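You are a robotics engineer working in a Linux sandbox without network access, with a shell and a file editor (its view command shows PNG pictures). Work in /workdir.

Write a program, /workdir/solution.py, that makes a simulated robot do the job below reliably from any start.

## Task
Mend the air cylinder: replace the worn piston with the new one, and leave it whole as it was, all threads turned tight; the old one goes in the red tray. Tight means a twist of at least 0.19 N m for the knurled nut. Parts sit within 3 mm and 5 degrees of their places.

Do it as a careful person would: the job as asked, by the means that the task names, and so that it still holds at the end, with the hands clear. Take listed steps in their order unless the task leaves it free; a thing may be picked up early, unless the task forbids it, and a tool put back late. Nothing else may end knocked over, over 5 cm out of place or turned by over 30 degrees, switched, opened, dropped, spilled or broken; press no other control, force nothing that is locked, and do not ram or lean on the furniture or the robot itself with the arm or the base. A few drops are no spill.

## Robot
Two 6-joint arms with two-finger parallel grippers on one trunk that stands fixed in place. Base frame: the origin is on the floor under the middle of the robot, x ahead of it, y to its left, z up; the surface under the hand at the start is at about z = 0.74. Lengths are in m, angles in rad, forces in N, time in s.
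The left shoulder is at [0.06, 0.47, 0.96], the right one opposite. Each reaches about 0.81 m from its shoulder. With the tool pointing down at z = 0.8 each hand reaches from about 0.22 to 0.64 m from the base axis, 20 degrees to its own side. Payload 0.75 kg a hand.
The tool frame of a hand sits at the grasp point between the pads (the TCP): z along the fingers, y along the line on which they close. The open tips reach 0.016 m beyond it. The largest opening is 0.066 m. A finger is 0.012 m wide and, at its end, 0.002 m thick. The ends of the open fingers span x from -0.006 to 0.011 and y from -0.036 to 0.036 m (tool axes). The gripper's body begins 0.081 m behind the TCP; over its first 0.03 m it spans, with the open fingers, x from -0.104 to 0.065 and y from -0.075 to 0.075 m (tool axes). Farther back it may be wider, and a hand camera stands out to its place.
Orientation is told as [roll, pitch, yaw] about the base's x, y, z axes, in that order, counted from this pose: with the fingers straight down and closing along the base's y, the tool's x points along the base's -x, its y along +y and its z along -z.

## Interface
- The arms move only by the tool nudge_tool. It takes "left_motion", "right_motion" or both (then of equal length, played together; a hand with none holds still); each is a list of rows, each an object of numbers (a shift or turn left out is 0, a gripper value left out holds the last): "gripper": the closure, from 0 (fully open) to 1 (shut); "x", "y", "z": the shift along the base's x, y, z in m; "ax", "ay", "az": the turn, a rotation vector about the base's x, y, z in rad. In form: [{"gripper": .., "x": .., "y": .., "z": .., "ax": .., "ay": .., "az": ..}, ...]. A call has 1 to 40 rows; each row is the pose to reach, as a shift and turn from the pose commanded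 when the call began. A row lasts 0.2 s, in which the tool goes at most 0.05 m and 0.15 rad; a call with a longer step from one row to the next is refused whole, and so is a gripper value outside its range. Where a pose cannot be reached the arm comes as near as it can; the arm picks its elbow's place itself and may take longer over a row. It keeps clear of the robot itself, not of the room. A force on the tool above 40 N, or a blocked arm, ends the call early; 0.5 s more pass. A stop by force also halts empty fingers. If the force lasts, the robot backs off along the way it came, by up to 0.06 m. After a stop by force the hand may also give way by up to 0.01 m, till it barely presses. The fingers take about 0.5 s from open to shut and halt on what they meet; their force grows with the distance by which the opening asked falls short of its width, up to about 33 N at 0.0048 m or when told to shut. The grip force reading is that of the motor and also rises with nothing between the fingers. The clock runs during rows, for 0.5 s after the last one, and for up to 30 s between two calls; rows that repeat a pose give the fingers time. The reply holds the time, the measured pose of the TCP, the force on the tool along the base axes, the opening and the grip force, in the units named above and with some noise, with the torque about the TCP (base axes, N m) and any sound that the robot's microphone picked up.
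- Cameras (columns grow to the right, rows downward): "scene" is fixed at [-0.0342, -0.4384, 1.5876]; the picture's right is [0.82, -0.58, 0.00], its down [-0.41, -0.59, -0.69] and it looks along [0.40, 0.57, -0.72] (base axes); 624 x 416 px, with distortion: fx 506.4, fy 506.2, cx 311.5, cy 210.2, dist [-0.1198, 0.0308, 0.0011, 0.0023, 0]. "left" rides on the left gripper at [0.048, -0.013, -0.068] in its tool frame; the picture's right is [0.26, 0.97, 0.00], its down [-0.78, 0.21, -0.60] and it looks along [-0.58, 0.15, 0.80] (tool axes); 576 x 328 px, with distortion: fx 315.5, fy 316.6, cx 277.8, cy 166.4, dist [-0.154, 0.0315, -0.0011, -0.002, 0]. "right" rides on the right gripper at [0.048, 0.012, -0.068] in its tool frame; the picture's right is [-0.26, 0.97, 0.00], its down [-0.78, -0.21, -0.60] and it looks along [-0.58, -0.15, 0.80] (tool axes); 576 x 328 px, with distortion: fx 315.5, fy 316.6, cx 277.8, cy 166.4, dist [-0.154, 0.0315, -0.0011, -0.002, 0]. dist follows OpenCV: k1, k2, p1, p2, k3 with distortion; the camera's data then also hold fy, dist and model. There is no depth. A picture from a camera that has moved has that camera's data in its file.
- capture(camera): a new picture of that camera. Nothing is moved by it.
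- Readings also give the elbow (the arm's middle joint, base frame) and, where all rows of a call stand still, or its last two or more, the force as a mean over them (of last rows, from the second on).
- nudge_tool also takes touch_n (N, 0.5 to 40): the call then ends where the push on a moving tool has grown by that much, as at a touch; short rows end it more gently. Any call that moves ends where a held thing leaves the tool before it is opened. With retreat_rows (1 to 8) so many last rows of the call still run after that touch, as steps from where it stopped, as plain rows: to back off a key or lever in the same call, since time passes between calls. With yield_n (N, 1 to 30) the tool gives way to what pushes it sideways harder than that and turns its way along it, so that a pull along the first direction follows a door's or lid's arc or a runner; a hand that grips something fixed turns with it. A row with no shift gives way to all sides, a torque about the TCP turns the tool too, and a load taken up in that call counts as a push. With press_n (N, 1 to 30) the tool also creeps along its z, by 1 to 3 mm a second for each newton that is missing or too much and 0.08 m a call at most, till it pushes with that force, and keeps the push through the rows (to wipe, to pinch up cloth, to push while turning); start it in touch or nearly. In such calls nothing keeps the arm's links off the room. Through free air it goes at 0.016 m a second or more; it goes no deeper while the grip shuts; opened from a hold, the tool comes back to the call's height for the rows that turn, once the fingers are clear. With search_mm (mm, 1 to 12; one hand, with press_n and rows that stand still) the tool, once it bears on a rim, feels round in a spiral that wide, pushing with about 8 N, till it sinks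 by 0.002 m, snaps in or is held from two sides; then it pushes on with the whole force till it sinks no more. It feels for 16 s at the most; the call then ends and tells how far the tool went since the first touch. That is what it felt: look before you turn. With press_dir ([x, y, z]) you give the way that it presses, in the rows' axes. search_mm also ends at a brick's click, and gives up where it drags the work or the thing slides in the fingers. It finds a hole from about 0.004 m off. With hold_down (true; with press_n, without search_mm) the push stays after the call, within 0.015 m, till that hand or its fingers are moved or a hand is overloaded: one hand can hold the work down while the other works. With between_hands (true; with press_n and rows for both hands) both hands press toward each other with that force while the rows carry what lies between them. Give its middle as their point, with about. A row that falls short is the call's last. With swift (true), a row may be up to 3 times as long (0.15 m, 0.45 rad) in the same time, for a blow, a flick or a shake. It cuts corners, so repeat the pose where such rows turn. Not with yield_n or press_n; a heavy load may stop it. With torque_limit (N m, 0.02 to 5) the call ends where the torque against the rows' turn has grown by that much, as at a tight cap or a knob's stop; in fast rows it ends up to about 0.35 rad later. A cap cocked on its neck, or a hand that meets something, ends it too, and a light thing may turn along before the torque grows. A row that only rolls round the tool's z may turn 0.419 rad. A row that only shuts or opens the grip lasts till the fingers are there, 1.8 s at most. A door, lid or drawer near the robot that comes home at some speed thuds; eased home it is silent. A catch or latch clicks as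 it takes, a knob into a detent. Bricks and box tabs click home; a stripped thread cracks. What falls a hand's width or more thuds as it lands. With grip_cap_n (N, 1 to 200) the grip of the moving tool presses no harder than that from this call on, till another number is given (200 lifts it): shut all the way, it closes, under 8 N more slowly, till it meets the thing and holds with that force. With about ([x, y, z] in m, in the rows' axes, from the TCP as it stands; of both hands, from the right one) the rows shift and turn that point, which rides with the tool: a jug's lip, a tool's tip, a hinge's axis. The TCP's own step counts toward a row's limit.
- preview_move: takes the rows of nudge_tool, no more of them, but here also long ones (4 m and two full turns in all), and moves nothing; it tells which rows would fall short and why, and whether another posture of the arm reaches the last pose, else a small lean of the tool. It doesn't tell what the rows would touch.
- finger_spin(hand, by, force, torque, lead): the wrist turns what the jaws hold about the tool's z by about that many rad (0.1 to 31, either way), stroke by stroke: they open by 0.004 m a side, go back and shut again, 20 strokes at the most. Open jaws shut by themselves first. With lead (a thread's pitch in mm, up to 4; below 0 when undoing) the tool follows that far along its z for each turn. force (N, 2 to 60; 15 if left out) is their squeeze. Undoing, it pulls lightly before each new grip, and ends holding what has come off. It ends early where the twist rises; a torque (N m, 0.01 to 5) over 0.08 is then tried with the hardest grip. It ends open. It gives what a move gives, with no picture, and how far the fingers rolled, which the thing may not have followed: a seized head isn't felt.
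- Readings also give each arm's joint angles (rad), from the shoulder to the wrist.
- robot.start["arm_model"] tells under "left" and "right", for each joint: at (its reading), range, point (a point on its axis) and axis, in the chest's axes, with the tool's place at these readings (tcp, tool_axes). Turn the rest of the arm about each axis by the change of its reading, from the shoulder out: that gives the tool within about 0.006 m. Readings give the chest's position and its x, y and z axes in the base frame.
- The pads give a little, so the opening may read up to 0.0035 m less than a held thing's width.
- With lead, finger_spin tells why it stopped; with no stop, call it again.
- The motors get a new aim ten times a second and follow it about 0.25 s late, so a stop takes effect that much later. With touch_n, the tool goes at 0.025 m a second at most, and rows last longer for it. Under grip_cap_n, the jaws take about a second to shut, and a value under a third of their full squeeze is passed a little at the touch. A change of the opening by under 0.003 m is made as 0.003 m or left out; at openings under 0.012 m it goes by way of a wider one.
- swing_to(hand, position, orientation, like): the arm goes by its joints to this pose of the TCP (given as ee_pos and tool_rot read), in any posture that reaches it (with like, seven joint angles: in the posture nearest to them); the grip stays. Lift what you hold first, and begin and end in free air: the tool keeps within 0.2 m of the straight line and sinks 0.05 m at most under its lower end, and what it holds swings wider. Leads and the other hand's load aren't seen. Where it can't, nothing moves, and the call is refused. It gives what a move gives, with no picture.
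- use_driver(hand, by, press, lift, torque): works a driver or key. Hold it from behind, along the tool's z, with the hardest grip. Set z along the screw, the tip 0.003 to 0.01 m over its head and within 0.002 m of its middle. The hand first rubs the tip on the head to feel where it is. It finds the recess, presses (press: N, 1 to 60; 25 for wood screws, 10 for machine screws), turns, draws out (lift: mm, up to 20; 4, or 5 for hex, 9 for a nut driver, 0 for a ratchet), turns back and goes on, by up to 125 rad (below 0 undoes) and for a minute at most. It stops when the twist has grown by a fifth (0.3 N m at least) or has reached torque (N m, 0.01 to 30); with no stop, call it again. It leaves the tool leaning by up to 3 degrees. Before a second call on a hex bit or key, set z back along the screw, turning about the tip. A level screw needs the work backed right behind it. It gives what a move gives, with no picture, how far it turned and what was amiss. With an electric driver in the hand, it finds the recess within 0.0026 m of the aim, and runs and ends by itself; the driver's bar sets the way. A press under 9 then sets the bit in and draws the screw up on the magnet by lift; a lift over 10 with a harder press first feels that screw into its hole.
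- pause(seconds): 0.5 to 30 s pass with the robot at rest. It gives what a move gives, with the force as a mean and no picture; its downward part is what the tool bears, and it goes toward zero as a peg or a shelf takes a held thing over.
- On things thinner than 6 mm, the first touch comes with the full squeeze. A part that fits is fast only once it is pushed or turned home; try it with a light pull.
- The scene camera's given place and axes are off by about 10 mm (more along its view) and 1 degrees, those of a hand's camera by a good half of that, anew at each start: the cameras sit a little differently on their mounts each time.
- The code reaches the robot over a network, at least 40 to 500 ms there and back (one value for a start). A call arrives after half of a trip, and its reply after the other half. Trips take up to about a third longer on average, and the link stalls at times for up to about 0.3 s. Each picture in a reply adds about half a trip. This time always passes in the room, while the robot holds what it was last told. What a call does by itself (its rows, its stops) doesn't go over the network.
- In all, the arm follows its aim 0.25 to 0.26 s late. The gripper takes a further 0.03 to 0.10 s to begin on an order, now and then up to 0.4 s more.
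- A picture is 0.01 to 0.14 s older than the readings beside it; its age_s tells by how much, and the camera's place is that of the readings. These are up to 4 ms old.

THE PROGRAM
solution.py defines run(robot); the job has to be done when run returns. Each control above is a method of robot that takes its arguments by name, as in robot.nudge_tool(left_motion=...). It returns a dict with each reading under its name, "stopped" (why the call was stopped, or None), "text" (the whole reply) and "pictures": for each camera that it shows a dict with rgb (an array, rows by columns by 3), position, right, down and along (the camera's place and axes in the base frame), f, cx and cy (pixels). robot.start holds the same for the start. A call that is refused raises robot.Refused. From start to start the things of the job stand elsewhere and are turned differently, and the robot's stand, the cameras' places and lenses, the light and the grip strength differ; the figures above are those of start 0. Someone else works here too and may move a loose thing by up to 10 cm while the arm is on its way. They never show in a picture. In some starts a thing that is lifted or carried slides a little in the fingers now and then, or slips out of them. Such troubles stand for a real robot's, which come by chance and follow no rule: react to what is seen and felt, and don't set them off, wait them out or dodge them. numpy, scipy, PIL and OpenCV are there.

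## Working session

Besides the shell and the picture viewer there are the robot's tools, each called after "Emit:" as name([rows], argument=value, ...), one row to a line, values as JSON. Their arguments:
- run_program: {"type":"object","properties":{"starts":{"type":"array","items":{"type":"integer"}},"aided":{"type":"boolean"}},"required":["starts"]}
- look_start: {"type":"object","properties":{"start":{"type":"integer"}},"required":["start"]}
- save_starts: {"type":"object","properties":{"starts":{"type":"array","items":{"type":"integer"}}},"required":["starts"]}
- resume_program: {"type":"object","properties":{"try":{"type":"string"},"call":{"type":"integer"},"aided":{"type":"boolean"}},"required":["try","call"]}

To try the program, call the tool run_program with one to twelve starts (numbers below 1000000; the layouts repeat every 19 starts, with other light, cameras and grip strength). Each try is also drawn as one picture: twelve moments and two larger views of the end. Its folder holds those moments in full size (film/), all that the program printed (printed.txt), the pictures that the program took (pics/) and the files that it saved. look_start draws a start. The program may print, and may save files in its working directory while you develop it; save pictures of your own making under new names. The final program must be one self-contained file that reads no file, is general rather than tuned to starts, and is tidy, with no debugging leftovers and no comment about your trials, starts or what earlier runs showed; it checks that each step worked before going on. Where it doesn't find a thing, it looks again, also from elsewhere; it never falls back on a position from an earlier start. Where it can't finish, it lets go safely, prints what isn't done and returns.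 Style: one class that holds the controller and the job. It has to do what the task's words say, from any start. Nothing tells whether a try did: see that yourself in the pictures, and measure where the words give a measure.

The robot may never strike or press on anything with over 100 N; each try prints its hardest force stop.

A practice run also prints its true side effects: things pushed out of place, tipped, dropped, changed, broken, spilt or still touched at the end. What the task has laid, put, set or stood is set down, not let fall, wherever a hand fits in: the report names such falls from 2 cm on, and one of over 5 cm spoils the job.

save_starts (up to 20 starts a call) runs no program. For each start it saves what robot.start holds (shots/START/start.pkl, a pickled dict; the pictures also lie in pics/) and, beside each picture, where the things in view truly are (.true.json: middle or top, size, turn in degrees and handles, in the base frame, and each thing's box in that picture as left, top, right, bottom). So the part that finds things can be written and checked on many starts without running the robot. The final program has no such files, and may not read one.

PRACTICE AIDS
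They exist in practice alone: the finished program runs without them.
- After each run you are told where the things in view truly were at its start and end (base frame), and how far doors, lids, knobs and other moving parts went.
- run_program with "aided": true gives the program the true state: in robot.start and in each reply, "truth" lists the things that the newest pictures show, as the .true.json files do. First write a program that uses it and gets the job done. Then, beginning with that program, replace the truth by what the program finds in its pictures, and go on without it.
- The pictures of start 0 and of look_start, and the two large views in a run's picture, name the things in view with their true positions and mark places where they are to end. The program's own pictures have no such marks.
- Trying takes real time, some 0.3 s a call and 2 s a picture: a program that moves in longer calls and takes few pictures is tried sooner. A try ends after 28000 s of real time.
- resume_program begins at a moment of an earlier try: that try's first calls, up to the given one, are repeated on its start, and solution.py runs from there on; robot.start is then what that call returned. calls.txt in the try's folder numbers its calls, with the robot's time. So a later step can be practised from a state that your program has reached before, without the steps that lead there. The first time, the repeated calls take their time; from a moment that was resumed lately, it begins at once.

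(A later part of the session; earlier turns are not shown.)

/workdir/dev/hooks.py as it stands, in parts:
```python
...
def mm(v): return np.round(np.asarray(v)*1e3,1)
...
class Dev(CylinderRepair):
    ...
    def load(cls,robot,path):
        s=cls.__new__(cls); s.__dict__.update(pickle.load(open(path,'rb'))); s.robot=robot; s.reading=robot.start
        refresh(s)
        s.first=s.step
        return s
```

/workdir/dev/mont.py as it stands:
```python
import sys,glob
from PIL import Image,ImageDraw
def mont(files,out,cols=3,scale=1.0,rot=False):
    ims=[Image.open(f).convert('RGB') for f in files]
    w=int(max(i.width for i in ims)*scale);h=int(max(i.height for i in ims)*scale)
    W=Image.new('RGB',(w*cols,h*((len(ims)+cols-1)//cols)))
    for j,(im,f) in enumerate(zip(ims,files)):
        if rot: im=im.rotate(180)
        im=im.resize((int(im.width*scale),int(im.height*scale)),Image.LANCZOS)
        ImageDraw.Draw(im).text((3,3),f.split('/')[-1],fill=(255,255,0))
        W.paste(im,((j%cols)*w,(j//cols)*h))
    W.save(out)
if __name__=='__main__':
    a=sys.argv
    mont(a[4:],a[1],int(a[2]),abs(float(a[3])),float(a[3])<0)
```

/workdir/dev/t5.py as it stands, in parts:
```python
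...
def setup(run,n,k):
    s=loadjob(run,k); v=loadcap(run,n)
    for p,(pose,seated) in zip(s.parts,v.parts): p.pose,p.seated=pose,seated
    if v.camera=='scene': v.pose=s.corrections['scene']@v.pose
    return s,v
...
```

Emit:
run_program(starts=[13,98,100,102,103,104,105,107,95,106,96,110], aided=true)

```text
start 13: the program ran to its end; ended at 1745 s after 796 calls; force stops 0; side effects: none; picture: runs/033_start13/film.png
truly, at the start (base frame, m): new piston middle [0.336, 0.075, 0.802], turned 49.0 degrees; cylinder head middle [0.426, -0.11, 0.839], turned -90.0 degrees; knurled nut middle [0.388, -0.072, 0.846], turned -90.0 degrees; knurled nut middle [0.464, -0.072, 0.846], turned -90.0 degrees; knurled nut middle [0.388, -0.148, 0.846], turned -90.0 degrees; knurled nut middle [0.464, -0.148, 0.846], turned -90.0 degrees; worn piston middle [0.426, -0.11, 0.832], turned -90.0 degrees; red tray top [0.504, 0.082, 0.744], turned -96.0 degrees; red tray middle [0.504, 0.082, 0.755], turned -96.0 degrees; black lead middle [0.388, 0.29, 0.743]; black plug middle [0.512, 0.265, 0.746], turned -90.0 degrees; black lead middle [0.388, 0.39, 0.743]
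truly, at the end (base frame, m): new piston middle [0.426, -0.11, 0.832], turned 25.0 degrees; cylinder head middle [0.426, -0.11, 0.839], turned -90.0 degrees; knurled nut middle [0.388, -0.072, 0.846], turned -137.0 degrees; knurled nut middle [0.464, -0.072, 0.846], turned -113.0 degrees; knurled nut middle [0.388, -0.148, 0.846], turned -118.0 degrees; knurled nut middle [0.464, -0.148, 0.846], turned -116.0 degrees; worn piston middle [0.504, 0.08, 0.806], turned -84.0 degrees; red tray top [0.504, 0.082, 0.744], turned -96.0 degrees; black lead middle [0.388, 0.29, 0.743]; black plug middle [0.512, 0.265, 0.746], turned -90.0 degrees
The cylinder is mended.

start 98: the program ran to its end; ended at 1753 s after 844 calls; force stops 0; side effects: none; picture: runs/033_start98/film.png
truly, at the start (base frame, m): new piston middle [0.333, 0.22, 0.802], turned 21.0 degrees; cylinder head middle [0.426, -0.01, 0.839], turned -90.0 degrees; knurled nut middle [0.388, 0.028, 0.846], turned -90.0 degrees; knurled nut middle [0.464, 0.028, 0.846], turned -90.0 degrees; knurled nut middle [0.388, -0.048, 0.846], turned -90.0 degrees; knurled nut middle [0.464, -0.048, 0.846], turned -90.0 degrees; worn piston middle [0.426, -0.01, 0.832], turned -90.0 degrees; red tray top [0.52, 0.146, 0.744], turned 75.0 degrees; red tray middle [0.52, 0.146, 0.755], turned 75.0 degrees; black lead middle [0.388, 0.39, 0.743]; black plug middle [0.512, 0.365, 0.746], turned -90.0 degrees
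truly, at the end (base frame, m): new piston middle [0.426, -0.01, 0.832], turned 12.0 degrees; cylinder head middle [0.426, -0.01, 0.839], turned -89.0 degrees; knurled nut middle [0.388, 0.028, 0.846], turned 32.0 degrees; knurled nut middle [0.464, 0.028, 0.846], turned 77.0 degrees; knurled nut middle [0.388, -0.048, 0.846], turned -31.0 degrees; knurled nut middle [0.464, -0.048, 0.846], turned 10.0 degrees; worn piston middle [0.522, 0.144, 0.806], turned -73.0 degrees; red tray top [0.52, 0.146, 0.744], turned 75.0 degrees; black lead middle [0.388, 0.39, 0.743]; black lead middle [0.388, 0.49, 0.743]; black plug middle [0.512, 0.365, 0.746], turned -90.0 degrees
The cylinder is mended.

start 100: the program ran to its end; ended at 1561 s after 779 calls; force stops 0; side effects: none; picture: runs/033_start100/film.png
truly, at the start (base frame, m): new piston middle [0.292, 0.015, 0.802], turned 166.0 degrees; cylinder head middle [0.376, -0.16, 0.839], turned -90.0 degrees; knurled nut middle [0.338, -0.122, 0.846], turned -90.0 degrees; knurled nut middle [0.414, -0.122, 0.846], turned -90.0 degrees; knurled nut middle [0.338, -0.198, 0.846], turned -90.0 degrees; knurled nut middle [0.414, -0.198, 0.846], turned -90.0 degrees; worn piston middle [0.376, -0.16, 0.832], turned -90.0 degrees; red tray top [0.458, 0.03, 0.744], turned -88.0 degrees; red tray middle [0.458, 0.03, 0.755], turned -88.0 degrees; black lead middle [0.338, 0.24, 0.743]; black plug middle [0.462, 0.215, 0.746], turned -90.0 degrees; black plug middle [0.462, 0.265, 0.746], turned -90.0 degrees; black plug middle [0.462, 0.315, 0.746], turned -90.0 degrees; black lead middle [0.338, 0.34, 0.743]; cylinder leaflet middle [0.725, -0.119, 0.873], turned -75.0 degrees; black plug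 middle [0.462, 0.365, 0.746], turned -90.0 degrees
truly, at the end (base frame, m): new piston middle [0.376, -0.16, 0.832], turned 146.0 degrees; cylinder head middle [0.376, -0.16, 0.839], turned -90.0 degrees; knurled nut middle [0.338, -0.122, 0.846], turned -52.0 degrees; knurled nut middle [0.414, -0.122, 0.846], turned -110.0 degrees; knurled nut middle [0.338, -0.198, 0.846], turned -114.0 degrees; knurled nut middle [0.414, -0.198, 0.846], turned -116.0 degrees; worn piston middle [0.461, 0.028, 0.806], turned -84.0 degrees; red tray top [0.458, 0.03, 0.744], turned -88.0 degrees; black lead middle [0.338, 0.34, 0.743]; black plug middle [0.462, 0.414, 0.746], turned -90.0 degrees; black plug middle [0.462, 0.365, 0.746], turned -90.0 degrees; black plug middle [0.462, 0.315, 0.746], turned -90.0 degrees; black lead middle [0.338, 0.24, 0.743]; black plug middle [0.462, 0.265, 0.746], turned -90.0 degrees; black plug middle [0.462, 0.215, 0.746], turned -90.0 degrees
The cylinder is mended.

start 102: the program ran to its end; ended at 1258 s after 486 calls; force stops 0; side effects: none; picture: runs/033_start102/film.png
truly, at the start (base frame, m): new piston middle [0.336, 0.238, 0.802], turned 59.0 degrees; cylinder head middle [0.426, 0.04, 0.839], turned -90.0 degrees; knurled nut middle [0.388, 0.078, 0.846], turned -90.0 degrees; knurled nut middle [0.464, 0.078, 0.846], turned -90.0 degrees; knurled nut middle [0.388, 0.002, 0.846], turned -90.0 degrees; knurled nut middle [0.464, 0.002, 0.846], turned -90.0 degrees; worn piston middle [0.426, 0.04, 0.832], turned -90.0 degrees; red tray top [0.542, 0.246, 0.744], turned -58.0 degrees
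truly, at the end (base frame, m): new piston middle [0.336, 0.237, 0.802], turned 59.0 degrees; cylinder head middle [0.395, 0.314, 0.768], turned -67.0 degrees; knurled nut middle [0.302, 0.033, 0.749], turned -123.0 degrees; knurled nut middle [0.488, 0.334, 0.749], turned -63.0 degrees; knurled nut middle [0.428, 0.188, 0.749], turned -51.0 degrees; knurled nut middle [0.403, -0.101, 0.749], turned -118.0 degrees; worn piston middle [0.426, 0.04, 0.832], turned -90.0 degrees; red tray top [0.542, 0.246, 0.744], turned -58.0 degrees; black lead middle [0.388, 0.44, 0.743]; black plug middle [0.512, 0.415, 0.746], turned -90.0 degrees; red tray middle [0.542, 0.246, 0.755], turned -58.0 degrees
Stopped because the head is not to be found. Not done: lifting off the head, putting the worn piston in the tray, fitting the new piston, fitting the head, running on the nuts, tightening the nuts.

start 103: the program ran to its end; ended at 1665 s after 870 calls; force stops 0; side effects: none; picture: runs/033_start103/film.png
truly, at the start (base frame, m): new piston middle [0.332, 0.173, 0.802], turned 116.0 degrees; cylinder head middle [0.426, -0.06, 0.839], turned -90.0 degrees; knurled nut middle [0.388, -0.022, 0.846], turned -90.0 degrees; knurled nut middle [0.464, -0.022, 0.846], turned -90.0 degrees; knurled nut middle [0.388, -0.098, 0.846], turned -90.0 degrees; knurled nut middle [0.464, -0.098, 0.846], turned -90.0 degrees; worn piston middle [0.426, -0.06, 0.832], turned -90.0 degrees; red tray top [0.495, 0.106, 0.744], turned -105.0 degrees; black lead middle [0.388, 0.34, 0.743]; red tray middle [0.495, 0.106, 0.755], turned -105.0 degrees; black plug middle [0.512, 0.315, 0.746], turned -90.0 degrees
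truly, at the end (base frame, m): new piston middle [0.426, -0.06, 0.832], turned 86.0 degrees; cylinder head middle [0.426, -0.061, 0.839], turned -90.0 degrees; knurled nut middle [0.388, -0.022, 0.846], turned -85.0 degrees; knurled nut middle [0.464, -0.022, 0.846], turned 100.0 degrees; knurled nut middle [0.388, -0.098, 0.846], turned -116.0 degrees; knurled nut middle [0.464, -0.098, 0.846], turned -136.0 degrees; worn piston middle [0.495, 0.105, 0.806], turned -60.0 degrees; red tray top [0.495, 0.106, 0.744], turned -105.0 degrees; black lead middle [0.388, 0.44, 0.743]; black lead middle [0.388, 0.34, 0.743]; black plug middle [0.512, 0.465, 0.746], turned -90.0 degrees; black plug middle [0.512, 0.415, 0.746], turned -90.0 degrees; black plug middle [0.512, 0.514, 0.746], turned -90.0 degrees; black plug middle [0.512, 0.365, 0.746], turned -90.0 degrees; black plug middle [0.512, 0.315, 0.746], turned -90.0 degrees
The cylinder is mended.

start 104: the program ran to its end; ended at 1915 s after 848 calls; force stops 0; side effects: none; picture: runs/033_start104/film.png
truly, at the start (base frame, m): new piston middle [0.337, 0.173, 0.802], turned -174.0 degrees; cylinder head middle [0.426, -0.06, 0.839], turned -90.0 degrees; knurled nut middle [0.388, -0.022, 0.846], turned -90.0 degrees; knurled nut middle [0.464, -0.022, 0.846], turned -90.0 degrees; knurled nut middle [0.388, -0.098, 0.846], turned -90.0 degrees; knurled nut middle [0.464, -0.098, 0.846], turned -90.0 degrees; worn piston middle [0.426, -0.06, 0.832], turned -90.0 degrees; red tray top [0.495, 0.14, 0.744], turned -118.0 degrees; red tray middle [0.495, 0.14, 0.755], turned -118.0 degrees; black lead middle [0.388, 0.34, 0.743]
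truly, at the end (base frame, m): new piston middle [0.426, -0.06, 0.832], turned 158.0 degrees; cylinder head middle [0.426, -0.06, 0.839], turned -90.0 degrees; knurled nut middle [0.388, -0.022, 0.846], turned -131.0 degrees; knurled nut middle [0.464, -0.022, 0.846], turned -137.0 degrees; knurled nut middle [0.388, -0.098, 0.846], turned -136.0 degrees; knurled nut middle [0.464, -0.098, 0.846], turned -117.0 degrees; worn piston middle [0.493, 0.141, 0.806], turned -60.0 degrees; red tray top [0.495, 0.14, 0.744], turned -118.0 degrees; black lead middle [0.388, 0.44, 0.743]; black lead middle [0.388, 0.34, 0.743]; black plug middle [0.512, 0.415, 0.746], turned -90.0 degrees; black plug middle [0.512, 0.465, 0.746], turned -90.0 degrees; black plug middle [0.512, 0.365, 0.746], turned -90.0 degrees; black plug middle [0.512, 0.514, 0.746], turned -90.0 degrees; black plug middle [0.512, 0.315, 0.746], turned -90.0 degrees
The cylinder is mended.

start 105: the program ran to its end; ended at 1677 s after 789 calls; force stops 0; side effects: none; picture: runs/033_start105/film.png
truly, at the start (base frame, m): new piston middle [0.323, 0.053, 0.802], turned 16.0 degrees; cylinder head middle [0.426, -0.11, 0.839], turned -90.0 degrees; knurled nut middle [0.388, -0.072, 0.846], turned -90.0 degrees; knurled nut middle [0.464, -0.072, 0.846], turned -90.0 degrees; knurled nut middle [0.388, -0.148, 0.846], turned -90.0 degrees; knurled nut middle [0.464, -0.148, 0.846], turned -90.0 degrees; worn piston middle [0.426, -0.11, 0.832], turned -90.0 degrees; red tray top [0.496, 0.083, 0.744], turned -69.0 degrees; red tray middle [0.496, 0.083, 0.755], turned -69.0 degrees; black lead middle [0.388, 0.29, 0.743]; black plug middle [0.512, 0.265, 0.746],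 turned -90.0 degrees
truly, at the end (base frame, m): new piston middle [0.426, -0.109, 0.832], turned 0.0 degrees; cylinder head middle [0.427, -0.109, 0.839], turned -90.0 degrees; knurled nut middle [0.388, -0.072, 0.846], turned -115.0 degrees; knurled nut middle [0.464, -0.072, 0.846], turned -110.0 degrees; knurled nut middle [0.388, -0.148, 0.846], turned -35.0 degrees; knurled nut middle [0.464, -0.148, 0.846], turned -116.0 degrees; worn piston middle [0.498, 0.084, 0.806], turned -83.0 degrees; red tray top [0.496, 0.083, 0.744], turned -69.0 degrees; black lead middle [0.388, 0.39, 0.743]; black lead middle [0.388, 0.29, 0.743]; black plug middle [0.512, 0.464, 0.746], turned -90.0 degrees; black plug middle [0.512, 0.415, 0.746], turned -90.0 degrees; black plug middle [0.512, 0.365, 0.746], turned -90.0 degrees; black plug middle [0.512, 0.315, 0.746], turned -90.0 degrees; black plug middle [0.512, 0.265, 0.746], turned -90.0 degrees
The cylinder is mended.

start 107: the program ran to its end; ended at 1583 s after 835 calls; force stops 0; side effects: none; picture: runs/033_start107/film.png
truly, at the start (base frame, m): new piston middle [0.39, 0.05, 0.802], turned -52.0 degrees; cylinder head middle [0.476, -0.11, 0.839], turned -90.0 degrees; knurled nut middle [0.438, -0.072, 0.846], turned -90.0 degrees; knurled nut middle [0.514, -0.072, 0.846], turned -90.0 degrees; knurled nut middle [0.438, -0.148, 0.846], turned -90.0 degrees; knurled nut middle [0.514, -0.148, 0.846], turned -90.0 degrees; worn piston middle [0.476, -0.11, 0.832], turned -90.0 degrees; red tray top [0.534, 0.056, 0.744], turned -89.0 degrees; black lead middle [0.438, 0.29, 0.743]; red tray middle [0.534, 0.056, 0.755], turned -89.0 degrees; black plug middle [0.562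, 0.265, 0.746], turned -90.0 degrees; black lead middle [0.438, 0.39, 0.743]; black plug middle [0.562, 0.315, 0.746], turned -90.0 degrees; black plug middle [0.562, 0.365, 0.746], turned -90.0 degrees
truly, at the end (base frame, m): new piston middle [0.476, -0.11, 0.832], turned -77.0 degrees; cylinder head middle [0.477, -0.11, 0.839], turned -90.0 degrees; knurled nut middle [0.438, -0.072, 0.846], turned -47.0 degrees; knurled nut middle [0.514, -0.072, 0.846], turned -84.0 degrees; knurled nut middle [0.438, -0.148, 0.846], turned 38.0 degrees; knurled nut middle [0.514, -0.148, 0.846], turned -134.0 degrees; worn piston middle [0.532, 0.057, 0.806], turned -83.0 degrees; red tray top [0.534, 0.056, 0.744], turned -89.0 degrees; black lead middle [0.438, 0.39, 0.743]; black lead middle [0.438, 0.29, 0.743]; black plug middle [0.562, 0.415, 0.746], turned -90.0 degrees; black plug middle [0.562, 0.464, 0.746], turned -90.0 degrees; black plug middle [0.562, 0.365, 0.746], turned -90.0 degrees; black plug middle [0.562, 0.315, 0.746], turned -90.0 degrees; black plug middle [0.562, 0.265, 0.746], turned -90.0 degrees
The cylinder is mended.

start 95: the program ran to its end; ended at 1941 s after 817 calls; force stops 0; side effects: none; picture: runs/033_start95/film.png
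truly, at the start (base frame, m): new piston middle [0.231, 0.255, 0.802], turned -117.0 degrees; cylinder head middle [0.326, -0.01, 0.839], turned -90.0 degrees; knurled nut middle [0.288, 0.028, 0.846], turned -90.0 degrees; knurled nut middle [0.364, 0.028, 0.846], turned -90.0 degrees; knurled nut middle [0.288, -0.048, 0.846], turned -90.0 degrees; knurled nut middle [0.364, -0.048, 0.846], turned -90.0 degrees; worn piston middle [0.326, -0.01, 0.832], turned -90.0 degrees; red tray top [0.376, 0.187, 0.744], turned -95.0 degrees; cylinder leaflet middle [0.635, -0.053, 0.873], turned -79.0 degrees; red tray middle [0.376, 0.187, 0.755], turned -95.0 degrees; black lead middle [0.288, 0.39, 0.743]; black plug middle [0.412, 0.365, 0.746], turned -90.0 degrees; black plug middle [0.412, 0.415, 0.746], turned -90.0 degrees
truly, at the end (base frame, m): new piston middle [0.326, -0.01, 0.832], turned -126.0 degrees; cylinder head middle [0.326, -0.01, 0.839], turned -90.0 degrees; knurled nut middle [0.288, 0.028, 0.846], turned -120.0 degrees; knurled nut middle [0.364, 0.028, 0.846], turned -123.0 degrees; knurled nut middle [0.288, -0.048, 0.846], turned -28.0 degrees; knurled nut middle [0.364, -0.048, 0.846], turned -126.0 degrees; worn piston middle [0.378, 0.186, 0.806], turned -65.0 degrees; red tray top [0.376, 0.187, 0.744], turned -95.0 degrees; black lead middle [0.288, 0.39, 0.743]; black lead middle [0.288, 0.49, 0.743]; black plug middle [0.412, 0.415, 0.746], turned -90.0 degrees; black plug middle [0.412, 0.465, 0.746], turned -90.0 degrees; black plug middle [0.412, 0.365, 0.746], turned -90.0 degrees; black plug middle [0.412, 0.515, 0.746], turned -90.0 degrees; black plug middle [0.412, 0.564, 0.746], turned -90.0 degrees; red tray middle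 [0.376, 0.187, 0.755], turned -95.0 degrees
The cylinder is mended.

start 106: the program ran to its end; ended at 1615 s after 806 calls; force stops 0; side effects: none; picture: runs/033_start106/film.png
truly, at the start (base frame, m): new piston middle [0.393, 0.075, 0.802], turned -86.0 degrees; cylinder head middle [0.476, -0.16, 0.839], turned -90.0 degrees; knurled nut middle [0.438, -0.122, 0.846], turned -90.0 degrees; knurled nut middle [0.514, -0.122, 0.846], turned -90.0 degrees; knurled nut middle [0.438, -0.198, 0.846], turned -90.0 degrees; knurled nut middle [0.514, -0.198, 0.846], turned -90.0 degrees; worn piston middle [0.476, -0.16, 0.832], turned -90.0 degrees; red tray top [0.564, -0.002, 0.744], turned -109.0 degrees; black lead middle [0.438, 0.24, 0.743]; red tray middle [0.564, -0.002, 0.755], turned -109.0 degrees; black plug middle [0.562, 0.215, 0.746], turned -90.0 degrees; black lead middle [0.438, 0.34, 0.743]
truly, at the end (base frame, m): new piston middle [0.476, -0.16, 0.832], turned -106.0 degrees; cylinder head middle [0.477, -0.16, 0.839], turned -90.0 degrees; knurled nut middle [0.438, -0.122, 0.846], turned -113.0 degrees; knurled nut middle [0.514, -0.122, 0.846], turned 92.0 degrees; knurled nut middle [0.438, -0.198, 0.846], turned -120.0 degrees; knurled nut middle [0.514, -0.198, 0.846], turned -138.0 degrees; worn piston middle [0.562, -0.003, 0.806], turned -83.0 degrees; red tray top [0.564, -0.002, 0.744], turned -109.0 degrees; black lead middle [0.438, 0.24, 0.743]; black plug middle [0.562, 0.265, 0.746], turned -90.0 degrees
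The cylinder is mended.

start 96: the program ran to its end; ended at 1828 s after 848 calls; force stops 0; side effects: none; picture: runs/033_start96/film.png
truly, at the start (base frame, m): new piston middle [0.387, 0.104, 0.802], turned -128.0 degrees; cylinder head middle [0.476, -0.11, 0.839], turned -90.0 degrees; knurled nut middle [0.438, -0.072, 0.846], turned -90.0 degrees; knurled nut middle [0.514, -0.072, 0.846], turned -90.0 degrees; knurled nut middle [0.438, -0.148, 0.846], turned -90.0 degrees; knurled nut middle [0.514, -0.148, 0.846], turned -90.0 degrees; worn piston middle [0.476, -0.11, 0.832], turned -90.0 degrees; red tray top [0.547, 0.096, 0.744], turned -96.0 degrees; black lead middle [0.438, 0.29, 0.743]; red tray middle [0.547, 0.096, 0.755], turned -96.0 degrees; cylinder leaflet middle [0.771, -0.082, 0.873], turned -81.0 degrees
truly, at the end (base frame, m): new piston middle [0.476, -0.11, 0.832], turned -147.0 degrees; cylinder head middle [0.475, -0.11, 0.839], turned -90.0 degrees; knurled nut middle [0.438, -0.072, 0.846], turned -111.0 degrees; knurled nut middle [0.514, -0.072, 0.846], turned -114.0 degrees; knurled nut middle [0.438, -0.148, 0.846], turned -119.0 degrees; knurled nut middle [0.514, -0.148, 0.846], turned -121.0 degrees; worn piston middle [0.547, 0.096, 0.806], turned -53.0 degrees; red tray top [0.547, 0.095, 0.744], turned -96.0 degrees; black lead middle [0.438, 0.39, 0.743]; black lead middle [0.438, 0.29, 0.743]; black plug middle [0.562, 0.415, 0.746], turned -90.0 degrees; black plug middle [0.562, 0.464, 0.746], turned -90.0 degrees; black plug middle [0.562, 0.365, 0.746], turned -90.0 degrees; black plug middle [0.562, 0.315, 0.746], turned -90.0 degrees; black plug middle [0.562, 0.265,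 0.746], turned -90.0 degrees
The cylinder is mended.

start 110: the program ran to its end; ended at 1719 s after 796 calls; force stops 0; side effects: none; picture: runs/033_start110/film.png
truly, at the start (base frame, m): new piston middle [0.361, 0.038, 0.802], turned 178.0 degrees; cylinder head middle [0.426, -0.11, 0.839], turned -90.0 degrees; knurled nut middle [0.388, -0.072, 0.846], turned -90.0 degrees; knurled nut middle [0.464, -0.072, 0.846], turned -90.0 degrees; knurled nut middle [0.388, -0.148, 0.846], turned -90.0 degrees; knurled nut middle [0.464, -0.148, 0.846], turned -90.0 degrees; worn piston middle [0.426, -0.11, 0.832], turned -90.0 degrees; red tray top [0.511, 0.06, 0.744], turned -101.0 degrees; black lead middle [0.388, 0.29, 0.743]; red tray middle [0.511, 0.06, 0.755], turned -101.0 degrees; black plug middle [0.512, 0.265, 0.746], turned -90.0 degrees; black plug middle [0.512, 0.315, 0.746], turned -90.0 degrees; black lead middle [0.388, 0.39, 0.743]; black plug middle [0.512, 0.365, 0.746], turned -90.0 degrees
truly, at the end (base frame, m): new piston middle [0.426, -0.11, 0.832], turned 163.0 degrees; cylinder head middle [0.427, -0.11, 0.839], turned -90.0 degrees; knurled nut middle [0.464, -0.072, 0.846], turned -110.0 degrees; knurled nut middle [0.388, -0.148, 0.846], turned -26.0 degrees; knurled nut middle [0.464, -0.148, 0.846], turned -117.0 degrees; worn piston middle [0.512, 0.058, 0.806], turned -85.0 degrees; black lead middle [0.388, 0.39, 0.743]; black lead middle [0.388, 0.29, 0.743]; black plug middle [0.512, 0.464, 0.746], turned -90.0 degrees; black plug middle [0.512, 0.415, 0.746], turned -90.0 degrees; black plug middle [0.512, 0.365, 0.746], turned -90.0 degrees; black plug middle [0.512, 0.315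, 0.746], turned -90.0 degrees; black plug middle [0.512, 0.265, 0.746], turned -90.0 degrees
The cylinder is mended.
```

```bash
cd /workdir; grep -n '^==\|^!!' runs/033_start102/dev.log | cut -c1-230 | head -40; grep -n -A40 'lifting off the head' runs/033_start102/dev.log | cut -c1-250; for s in 13 98 100 103 104 105 107 95 106 96 110; do echo "-- $s"; grep '^!!' runs/033_start$s/dev.log | grep -v 'torque grew' | cut -c1-200 | head -12; done
```

```text
1:== #0 t=0.0 finding the parts cpu 1
14:== #64 t=153.1 taking off the nuts cpu 51
94:== #281 t=679.0 lifting off the head cpu 78
123:!! RECOVER the head is not to be found | persist attempt locate locate
144:!! RECOVER the head is not to be found | persist attempt locate locate
165:!! RECOVER the head is not to be found | persist attempt locate locate
166:!! RECOVER the head is not to be found | run g remove_head take_off bring persist
94:== #281 t=679.0 lifting off the head cpu 78
95-  #289 sight left False 0.85 39 0.3 -0.3 0.3 0.4 -0.2 -1.0
96- #289 near head [(0.89, 121), (0.24, 39), (0.35, 64), (0.14, 27)] [ 0.2 -0.3  0.6] err [ 0.2 -0.3  0.6] tilt 0.3/0
97- #289 located head left lean 0.37 [-53.6 277.2 -82. ]
98-  #292 l rise 0.089 pos -1.0 0.5 85.9 | tilt 0.36 q7 -0.05 | lag -1 -7 -5 0 -1 2 | F 0.1 0.8 -6.6 Mz 0.02 | open 0.0351 32.8
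99-  #293 grip head 0.83 140 7 contact [ 3.3 -0.   8.9] axis [-0.36   0.006] at [-0.8  0.2 86.9] err [ 0.2 -0.8  0.9] tilt 0.7/0 F [0.1, 0.8, -6.6]
100- #295 set_down head [-53.6 277.2 -82. ]
101-  #298 grip head 0.79 133 7 contact [3.3 0.  9. ] axis [-0.359  0.004] at [-51.  276.  -44.9] err [-14.   -3.    1.1] tilt 0.5/1 F [1.1, -0.1, -3.5]
102-  #299 l release z=9.8 tip 0.04 pos 380.9 329.7 789.1 | tilt 0.41 q7 -0.09 | lag 9 34 12 16 1 43 | F -3.6 3.9 17.1 Mz -0.14 | open 0.0364 32.7
103- #304 near head [(0.41, 80)] None NONE err [-10.7   2.3   1.7] tilt 2.5/11
104- #304 scan left head [(0.36, 71)] None 
105- #308 scan left head [(0.5, 163)] None 
106- #310 scan scene head [(0.57, 187)] None 
107- #310 scan right head [(0.45, 125)] None 
108- #313 scan left head [(0.76, 39)] None 
109- #316 scan left head [(0.52, 130)] None 
110- #319 scan left head [(0.48, 158)] None 
111- #322 scan left head [(0.54, 178)] None 
112- #325 scan left head [(0.52, 173)] None 
113- #328 scan left head [(0.55, 98)] None 
114- #331 scan left head [(0.31, 32)] None 
115- #333 scan scene head [(0.55, 180)] None 
116- #333 scan right head [(0.47, 132)] None 
117- #336 scan left head [(0.0, 0)] None 
118- #339 scan left head [(0.54, 71)] None 
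119- #342 scan left head [(0.53, 176)] None 
120- #345 scan left head [(0.52, 85)] None 
121- #352 scan right head [(0.0, 0)] None 
122- #355 scan right head [(0.77, 46)] None 
123-!! RECOVER the head is not to be found | persist attempt locate locate
124- #365 near head [(0.39, 74)] None NONE err [-10.7   2.3   1.7] tilt 2.5/11
125- #365 scan left head [(0.4, 76)] None 
126- #369 scan left head [(0.43, 140)] None 
127- #371 scan scene head [(0.58, 188)] None 
128- #371 scan right head [(0.34, 113)] None 
129- #374 scan left head [(0.78, 36)] None 
130- #377 scan left head [(0.48, 122)] None 
131- #380 scan left head [(0.48, 159)] None 
132- #383 scan left head [(0.52, 170)] None 
133- #386 scan left head [(0.57, 191)] None 
134- #389 scan left head [(0.55, 100)] None 
-- 13
-- 98
-- 100
-- 103
-- 104
-- 105
!! #103 t=248.0 nudge_tool | heard: thud / stopped in row 7 (right hand): the held thing left the tool; the commanded pose is now the measured one
!! RECOVER the nut slipped out of the fingers | persist attempt put_aside set_down set_down travel cross roll send
-- 107
!! #100 t=220.5 nudge_tool | heard: thud / stopped in row 6 (right hand): the held thing left the tool; the commanded pose is now the measured one
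!! RECOVER the nut slipped out of the fingers | persist attempt put_aside set_down set_down travel cross roll send
-- 95
-- 106
-- 96
-- 110
```

View /workdir/runs/033_start102/film.png

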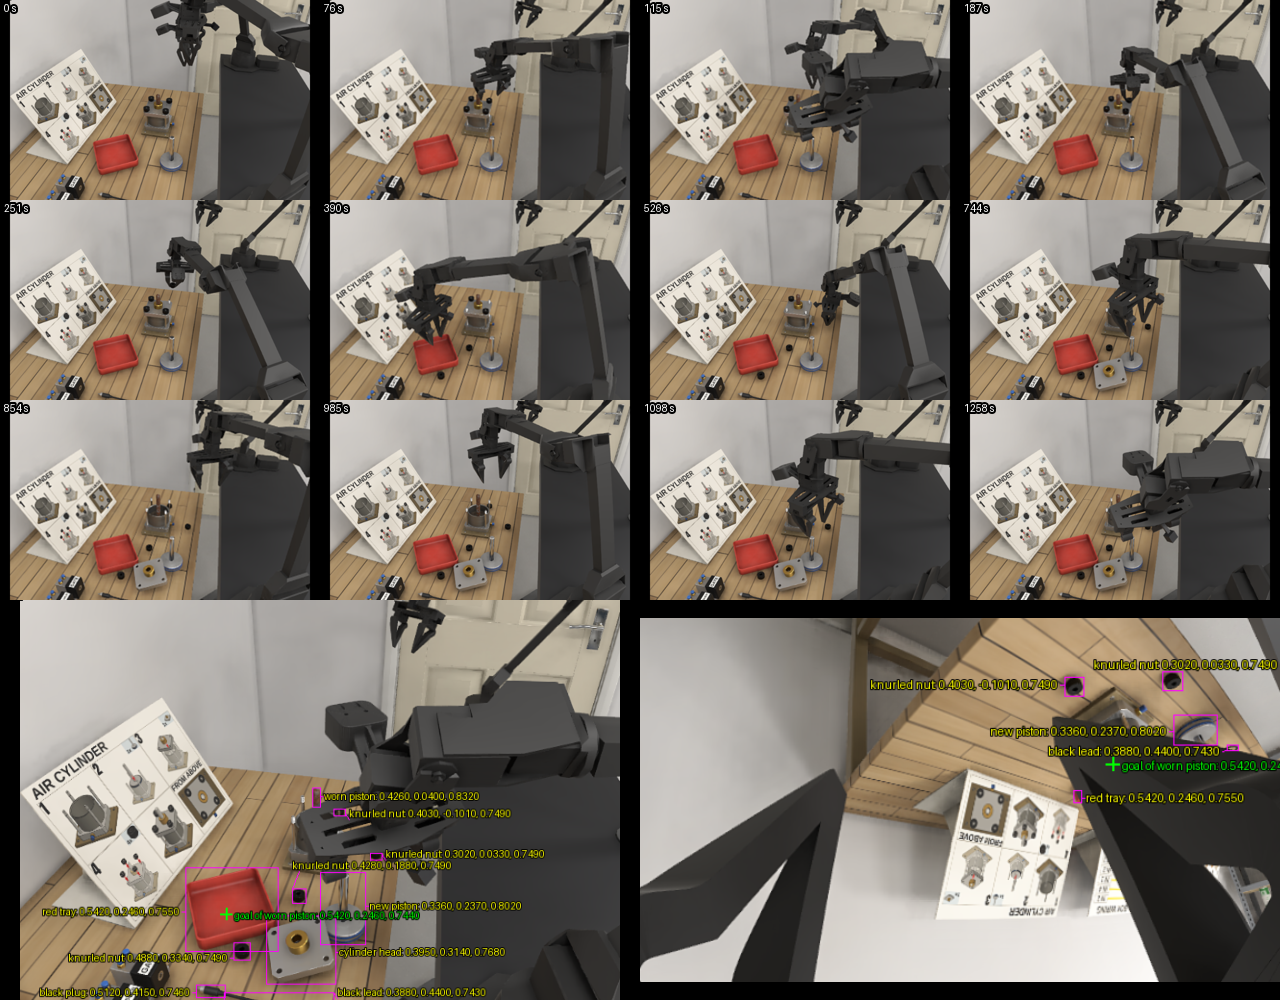

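View /workdir/runs/033_start110/film.png

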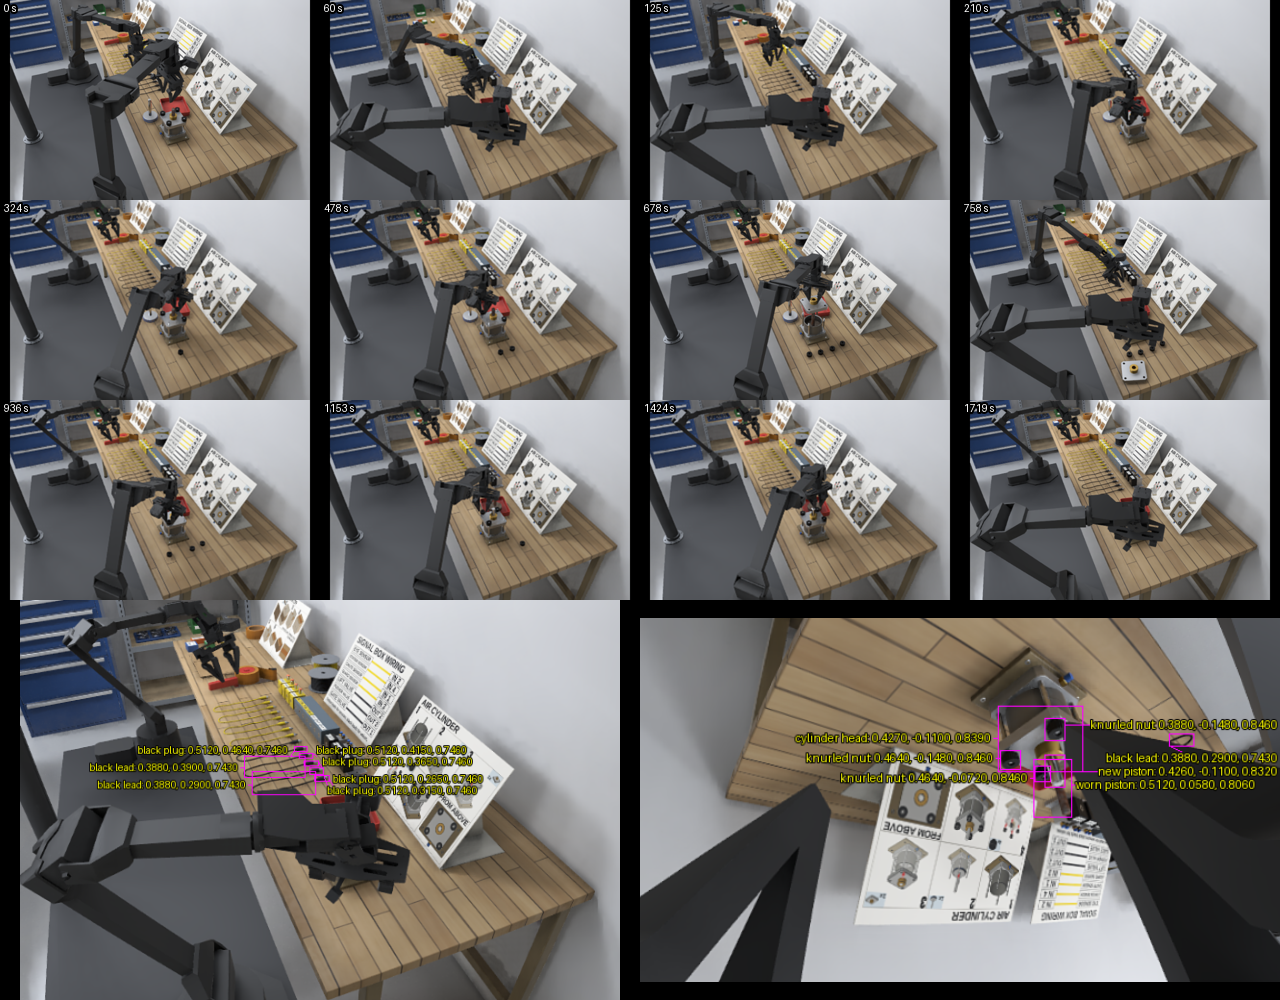

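```bash
cd /workdir; python3 - <<'E'
import re,glob,numpy as np,collections,pickle
R=collections.defaultdict(list)
for f in sorted(glob.glob('runs/03[023]_start*/dev.log')):
    L=open(f).read().split('\n'); cur=None
    for i,l in enumerate(L):
        m=re.match(r' #\d+ set_down (.*) \[(.*)\]',l)
        if m: cur=(m.group(1),np.array(m.group(2).split(),float)); e=None; continue
        m=re.search(r'grip .* err \[([^\]]*)\]',l)
        if m and cur: e=np.array(m.group(1).split(),float)
        m=re.match(r'\s+#\d+ (\w) release z=(\S+) tip (\S+) .*\| F (\S+) (\S+) (\S+)',l)
        if m and cur:
            R[cur[0],m.group(1)].append((float(m.group(2)),float(m.group(6)),np.hypot(*e[:2]) if e is not None else np.nan,e[2] if e is not None else np.nan,f[5:-8],cur[1])); cur=None
        if 'RECOVER' in l: cur=None
for k,v in R.items():
    a=np.array([x[:4] for x in v]); print(k,len(v),'z',np.percentile(a[:,0],[0,10,50,90,100]).round(1),'Fz',np.percentile(a[:,1],[0,50,100]).round(1),'xy',np.nanpercentile(a[:,2],[50,90,100]).round(1),'ez',np.nanpercentile(a[:,3],[0,50,100]).round(1))
    print('    ',[(x[4],round(x[2],1),x[0],x[5][:2].round().tolist()) for x in v if x[2]>6 or x[0]>3.5])
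f=sorted(glob.glob('runs/033_start110/caps/*.pkl'))[-1]
E
sed -n 1,14p runs/033_start102/dev.log | cut -c1-200; grep 'near nut' runs/033_start110/dev.log | tail -4 | sed 's/.*)\]//' 
```

```text
('nut', 'r') 129 z [-2.6 -0.3  0.5  1.4  2.9] Fz [-0.8  3.9 10.3] xy [1.6 3.7 8.3] ez [-4.9  0.5  2.5]
     [('030_start7', np.float64(7.0), -0.6, [6.0, -143.0]), ('033_start102', np.float64(8.3), 2.5, [-14.0, -143.0])]
('head', 'r') 34 z [-0.7 -0.3  0.4  1.   1.4] Fz [-4.6 -0.5  7.4] xy [2.3 4.4 8.4] ez [-0.7  0.8  3. ]
     [('032_start2', np.float64(8.4), 0.2, [-79.0, -229.0]), ('032_start6', np.float64(6.5), 0.1, [-85.0, -225.0]), ('033_start104', np.float64(6.9), 0.9, [-85.0, -225.0])]
('worn piston', 'l') 21 z [3.  3.2 4.2 5.1 5.8] Fz [-5.1 -2.5  3.7] xy [ 2.   3.3 12.9] ez [-0.9  0.1  1.1]
     [('030_start1', np.float64(2.8), 3.7, [70.0, 207.0]), ('030_start16', np.float64(0.8), 5.8, [84.0, 181.0]), ('030_start18', np.float64(0.7), 4.1, [104.0, 224.0]), ('030_start4', np.float64(2.5), 4.7, [82.0, 205.0]), ('030_start6', np.float64(2.5), 4.8, [64.0, 165.0]), ('030_start7', np.float64(12.9), 4.5, [105.0, 214.0]), ('030_start9', np.float64(2.2), 4.8, [75.0, 196.0]), ('032_start16', np.float64(1.9), 3.8, [85.0, 180.0]), ('032_start17', np.float64(0.7), 4.3, [-5.0, 241.0]), ('032_start18', np.float64(1.6), 4.2, [106.0, 223.0]), ('032_start4', np.float64(3.3), 5.1, [84.0, 206.0]), ('032_start6', np.float64(2.3), 4.5, [64.0, 165.0]), ('033_start104', np.float64(4.9), 5.0, [63.0, 203.0]), ('033_start98', np.float64(2.0), 5.1, [93.0, 156.0])]
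('worn piston', 'r') 23 z [-0.9 -0.1  4.   7.9  9.4] Fz [-5.1 -3.6  3. ] xy [1.6 3.8 7.4] ez [-1.2  0.7  3.2]
     [('030_start10', np.float64(0.6), 4.5, [70.0, 195.0]), ('030_start12', np.float64(1.3), 8.2, [57.0, 165.0]), ('030_start14', np.float64(2.9), 9.4, [72.0, 163.0]), ('032_start11', np.float64(1.9), 4.7, [87.0, 160.0]), ('032_start14', np.float64(1.6), 4.0, [71.0, 164.0]), ('032_start15', np.float64(3.3), 4.9, [91.0, 171.0]), ('032_start2', np.float64(7.4), 4.9, [-6.0, 245.0]), ('033_start100', np.float64(1.1), 4.5, [86.0, 188.0]), ('033_start105', np.float64(1.4), 8.9, [71.0, 195.0]), ('033_start106', np.float64(0.5), 5.8, [88.0, 158.0]), ('033_start107', np.float64(2.2), 4.0, [57.0, 168.0]), ('033_start110', np.float64(4.9), 6.4, [91.0, 167.0]), ('033_start13', np.float64(3.4), 6.7, [82.0, 190.0])]
('new piston', 'l') 13 z [-2.4 -1.8 -0.5 -0.   0.2] Fz [-5.4 -3.5 -0.6] xy [1.5 2.5 2.8] ez [-2.7 -1.5  1.3]
     []
('nut', 'l') 28 z [-1.5 -0.3  0.2  1.6  2.7] Fz [-0.3  3.6 16.6] xy [ 2.7  7.3 14.8] ez [-1.3  0.4  1.9]
     [('030_start7', np.float64(7.8), 2.2, [-24.0, 147.0]), ('030_start7', np.float64(7.2), 0.9, [26.0, 127.0]), ('030_start7', np.float64(7.3), 1.0, [-94.0, 107.0]), ('033_start102', np.float64(7.1), 0.2, [-4.0, 147.0]), ('033_start102', np.float64(14.8), -0.3, [46.0, 297.0]), ('033_start102', np.float64(7.3), -0.2, [-114.0, 77.0]), ('033_start102', np.float64(6.5), -0.4, [-124.0, -13.0])]
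('new piston', 'r') 2 z [-0.2 -0.2  0.   0.2  0.2] Fz [-2.2 -1.8 -1.4] xy [0.2 0.2 0.2] ez [-0.8 -0.4  0.1]
     []
('head', 'l') 4 z [0.7 0.7 0.8 7.1 9.8] Fz [-2.3  6.6 17.1] xy [ 9.5 15.8 16.5] ez [1.1 1.6 2. ]
     [('030_start7', np.float64(16.5), 0.7, [-44.0, 297.0]), ('033_start102', np.float64(14.3), 9.8, [-54.0, 277.0])]
== #0 t=0.0 finding the parts cpu 1
cam left 0.84
cam right 0.93
  #20 sight left True 0.82 576 2.3 -3.5 -4.5 16.5 33.1 1.4
  #23 sight left True 0.81 470 -2.4 2.1 -0.2 11.0 -5.3 0.6
  #26 sight left True 0.80 522 0.2 -0.4 0.1 -1.8 -0.3 0.2
  #29 sight left True 0.87 472 0.2 0.1 -0.1 3.0 -0.4 -0.8
  #35 sight right True 0.75 460 -0.6 -19.2 -3.3 -5.4 26.2 -92.1
  #38 sight right True 0.83 480 -0.5 -0.2 0.4 1.7 0.8 -1.7
  #41 sight right True 0.75 510 0.9 0.9 0.5 0.9 -4.5 -0.5
  #44 sight right True 0.80 512 0.2 -0.3 -0.4 2.5 2.5 1.3
 #64 tray [104.7 210.5 -98. ] 126 []
 #64 scan left new piston [(0.9, 158)] [-100.4  190.8  -99.7] err [-10.1  -7.1  -1.2] tilt 0.3/0
== #64 t=153.1 taking off the nuts cpu 51
 [-39.1 -37.6  -0.5] err [-1.2  0.4  0. ] tilt 0.2/0
 [39.1 37.5  0.4] err [ 1.1 -0.5  0.9] tilt 0.2/0
 [-37.6  38.5   0. ] err [0.4 0.5 0.5] tilt 0.3/0
 [ 36.9 -39.   -0.2] err [-1.2 -1.   0.3] tilt 0.1/0
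```

```bash
cd /workdir; python3 dev/mont.py /tmp/m.png 2 1.4 runs/033_start102/caps/0298_left.png runs/033_start102/caps/0304_left.png runs/033_start102/caps/0308_left.png runs/033_start102/caps/0309_scene.png
```

```text
(no output)
```

View /tmp/m.png

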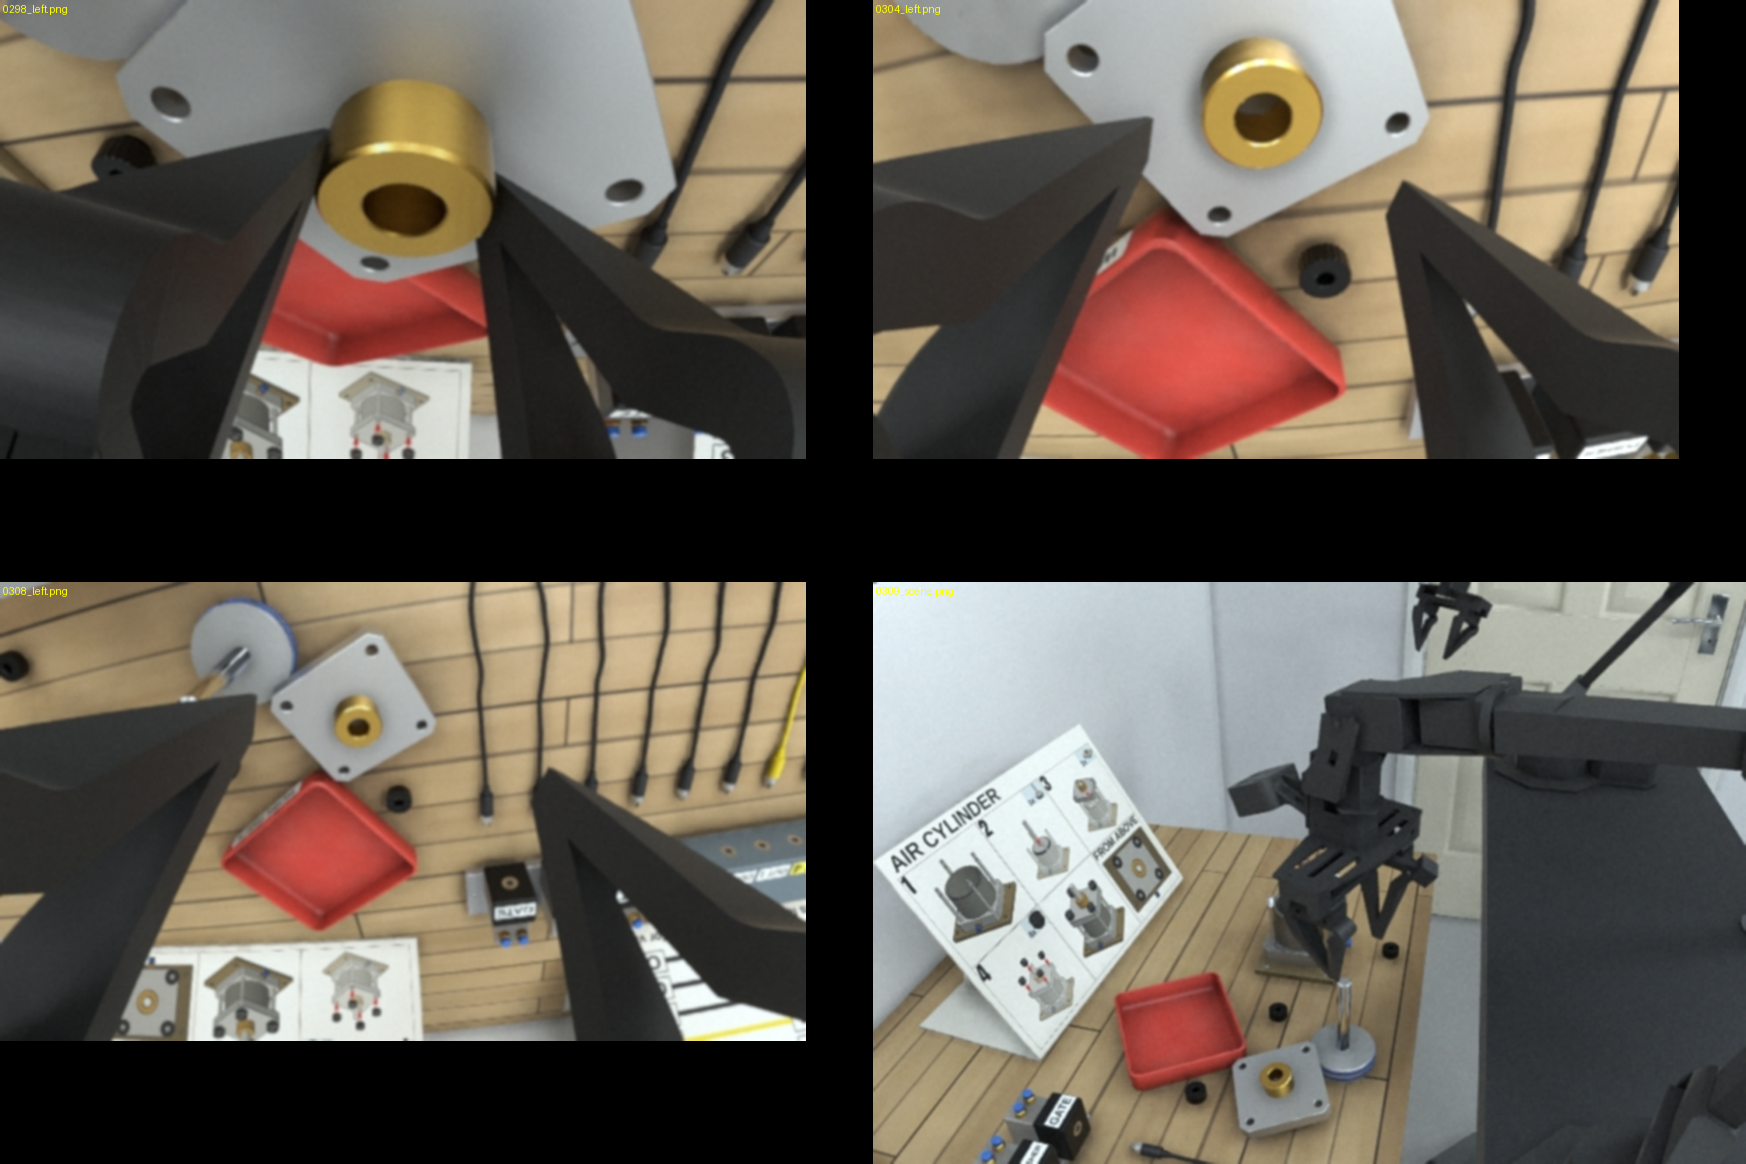

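```bash
cd /workdir; cat > /tmp/d.py <<'E'
exec(open('/workdir/dev/t5.py').read())
run='033_start102'
for st in (((0,0.012),(0,0.12)),((0,0.012),(0,0.2))):
  for n in (304,308,309,310,316,322,365):
    s,v=setup(run,n,2)
    s.shift=pickle.load(open(sorted(glob.glob('/workdir/runs/%s/l*.pkl'%run))[0],'rb'))['shift']
    p=s.head; p.stances=st
    for name,f in (('near',s.fit_near),('scan',s.scan)):
        if name=='near' and n not in (304,365): continue
        FITS.clear(); t=time.time(); r=f(v,p)
        print(n,v.camera,name,'%.1fs'%(time.time()-t),[(float(a),b) for a,b,c in FITS],None if r is None else (mm(r[:3,3]-s.cylinder[:3,3]),round(np.degrees(np.arccos(r[2,2])))),flush=True)
print(mm(p.pose[:3,3]-s.cylinder[:3,3]))
E
python3 /tmp/d.py
```

```text
304 left near 0.9s [(0.42, 81), (0.47, 98)] None
304 left scan 11.9s [(0.4, 78), (0.42, 88)] None
308 left scan 10.5s [(0.49, 160), (0.91, 304)] (array([-45.1, 271.7, -71.7]), 11)
309 scene scan 8.7s [(0.57, 187), (0.98, 328)] (array([-36.5, 253.6, -68.3]), 11)
310 right scan 4.8s [(0.48, 132), (0.46, 122)] None
316 left scan 8.5s [(0.52, 129), (0.96, 237)] (array([-45.4, 271.5, -70.7]), 11)
322 left scan 10.4s [(0.54, 177), (0.88, 293)] (array([-45.4, 272.3, -70.9]), 11)
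365 left near 0.7s [(0.38, 73), (0.43, 90)] None
365 left scan 12.4s [(0.38, 76), (0.44, 92)] None
304 left near 0.5s [(0.42, 81), (0.47, 97)] None
304 left scan 11.6s [(0.4, 78), (0.48, 100)] None
308 left scan 9.0s [(0.49, 160), (0.92, 306)] (array([-45.2, 271.7, -71.5]), 11)
309 scene scan 8.6s [(0.57, 187), (0.98, 329)] (array([-36.9, 255.3, -66.2]), 11)
310 right scan 4.7s [(0.48, 132), (0.43, 116)] None
316 left scan 7.6s [(0.52, 129), (0.94, 234)] (array([-45.5, 271.6, -70.5]), 12)
322 left scan 9.4s [(0.54, 177), (0.88, 295)] (array([-45.8, 272.4, -70.3]), 11)
365 left near 0.7s [(0.38, 73), (0.45, 94)] None
365 left scan 11.7s [(0.38, 76), (0.46, 96)] None
[-41.7 276.3 -69.3]
```

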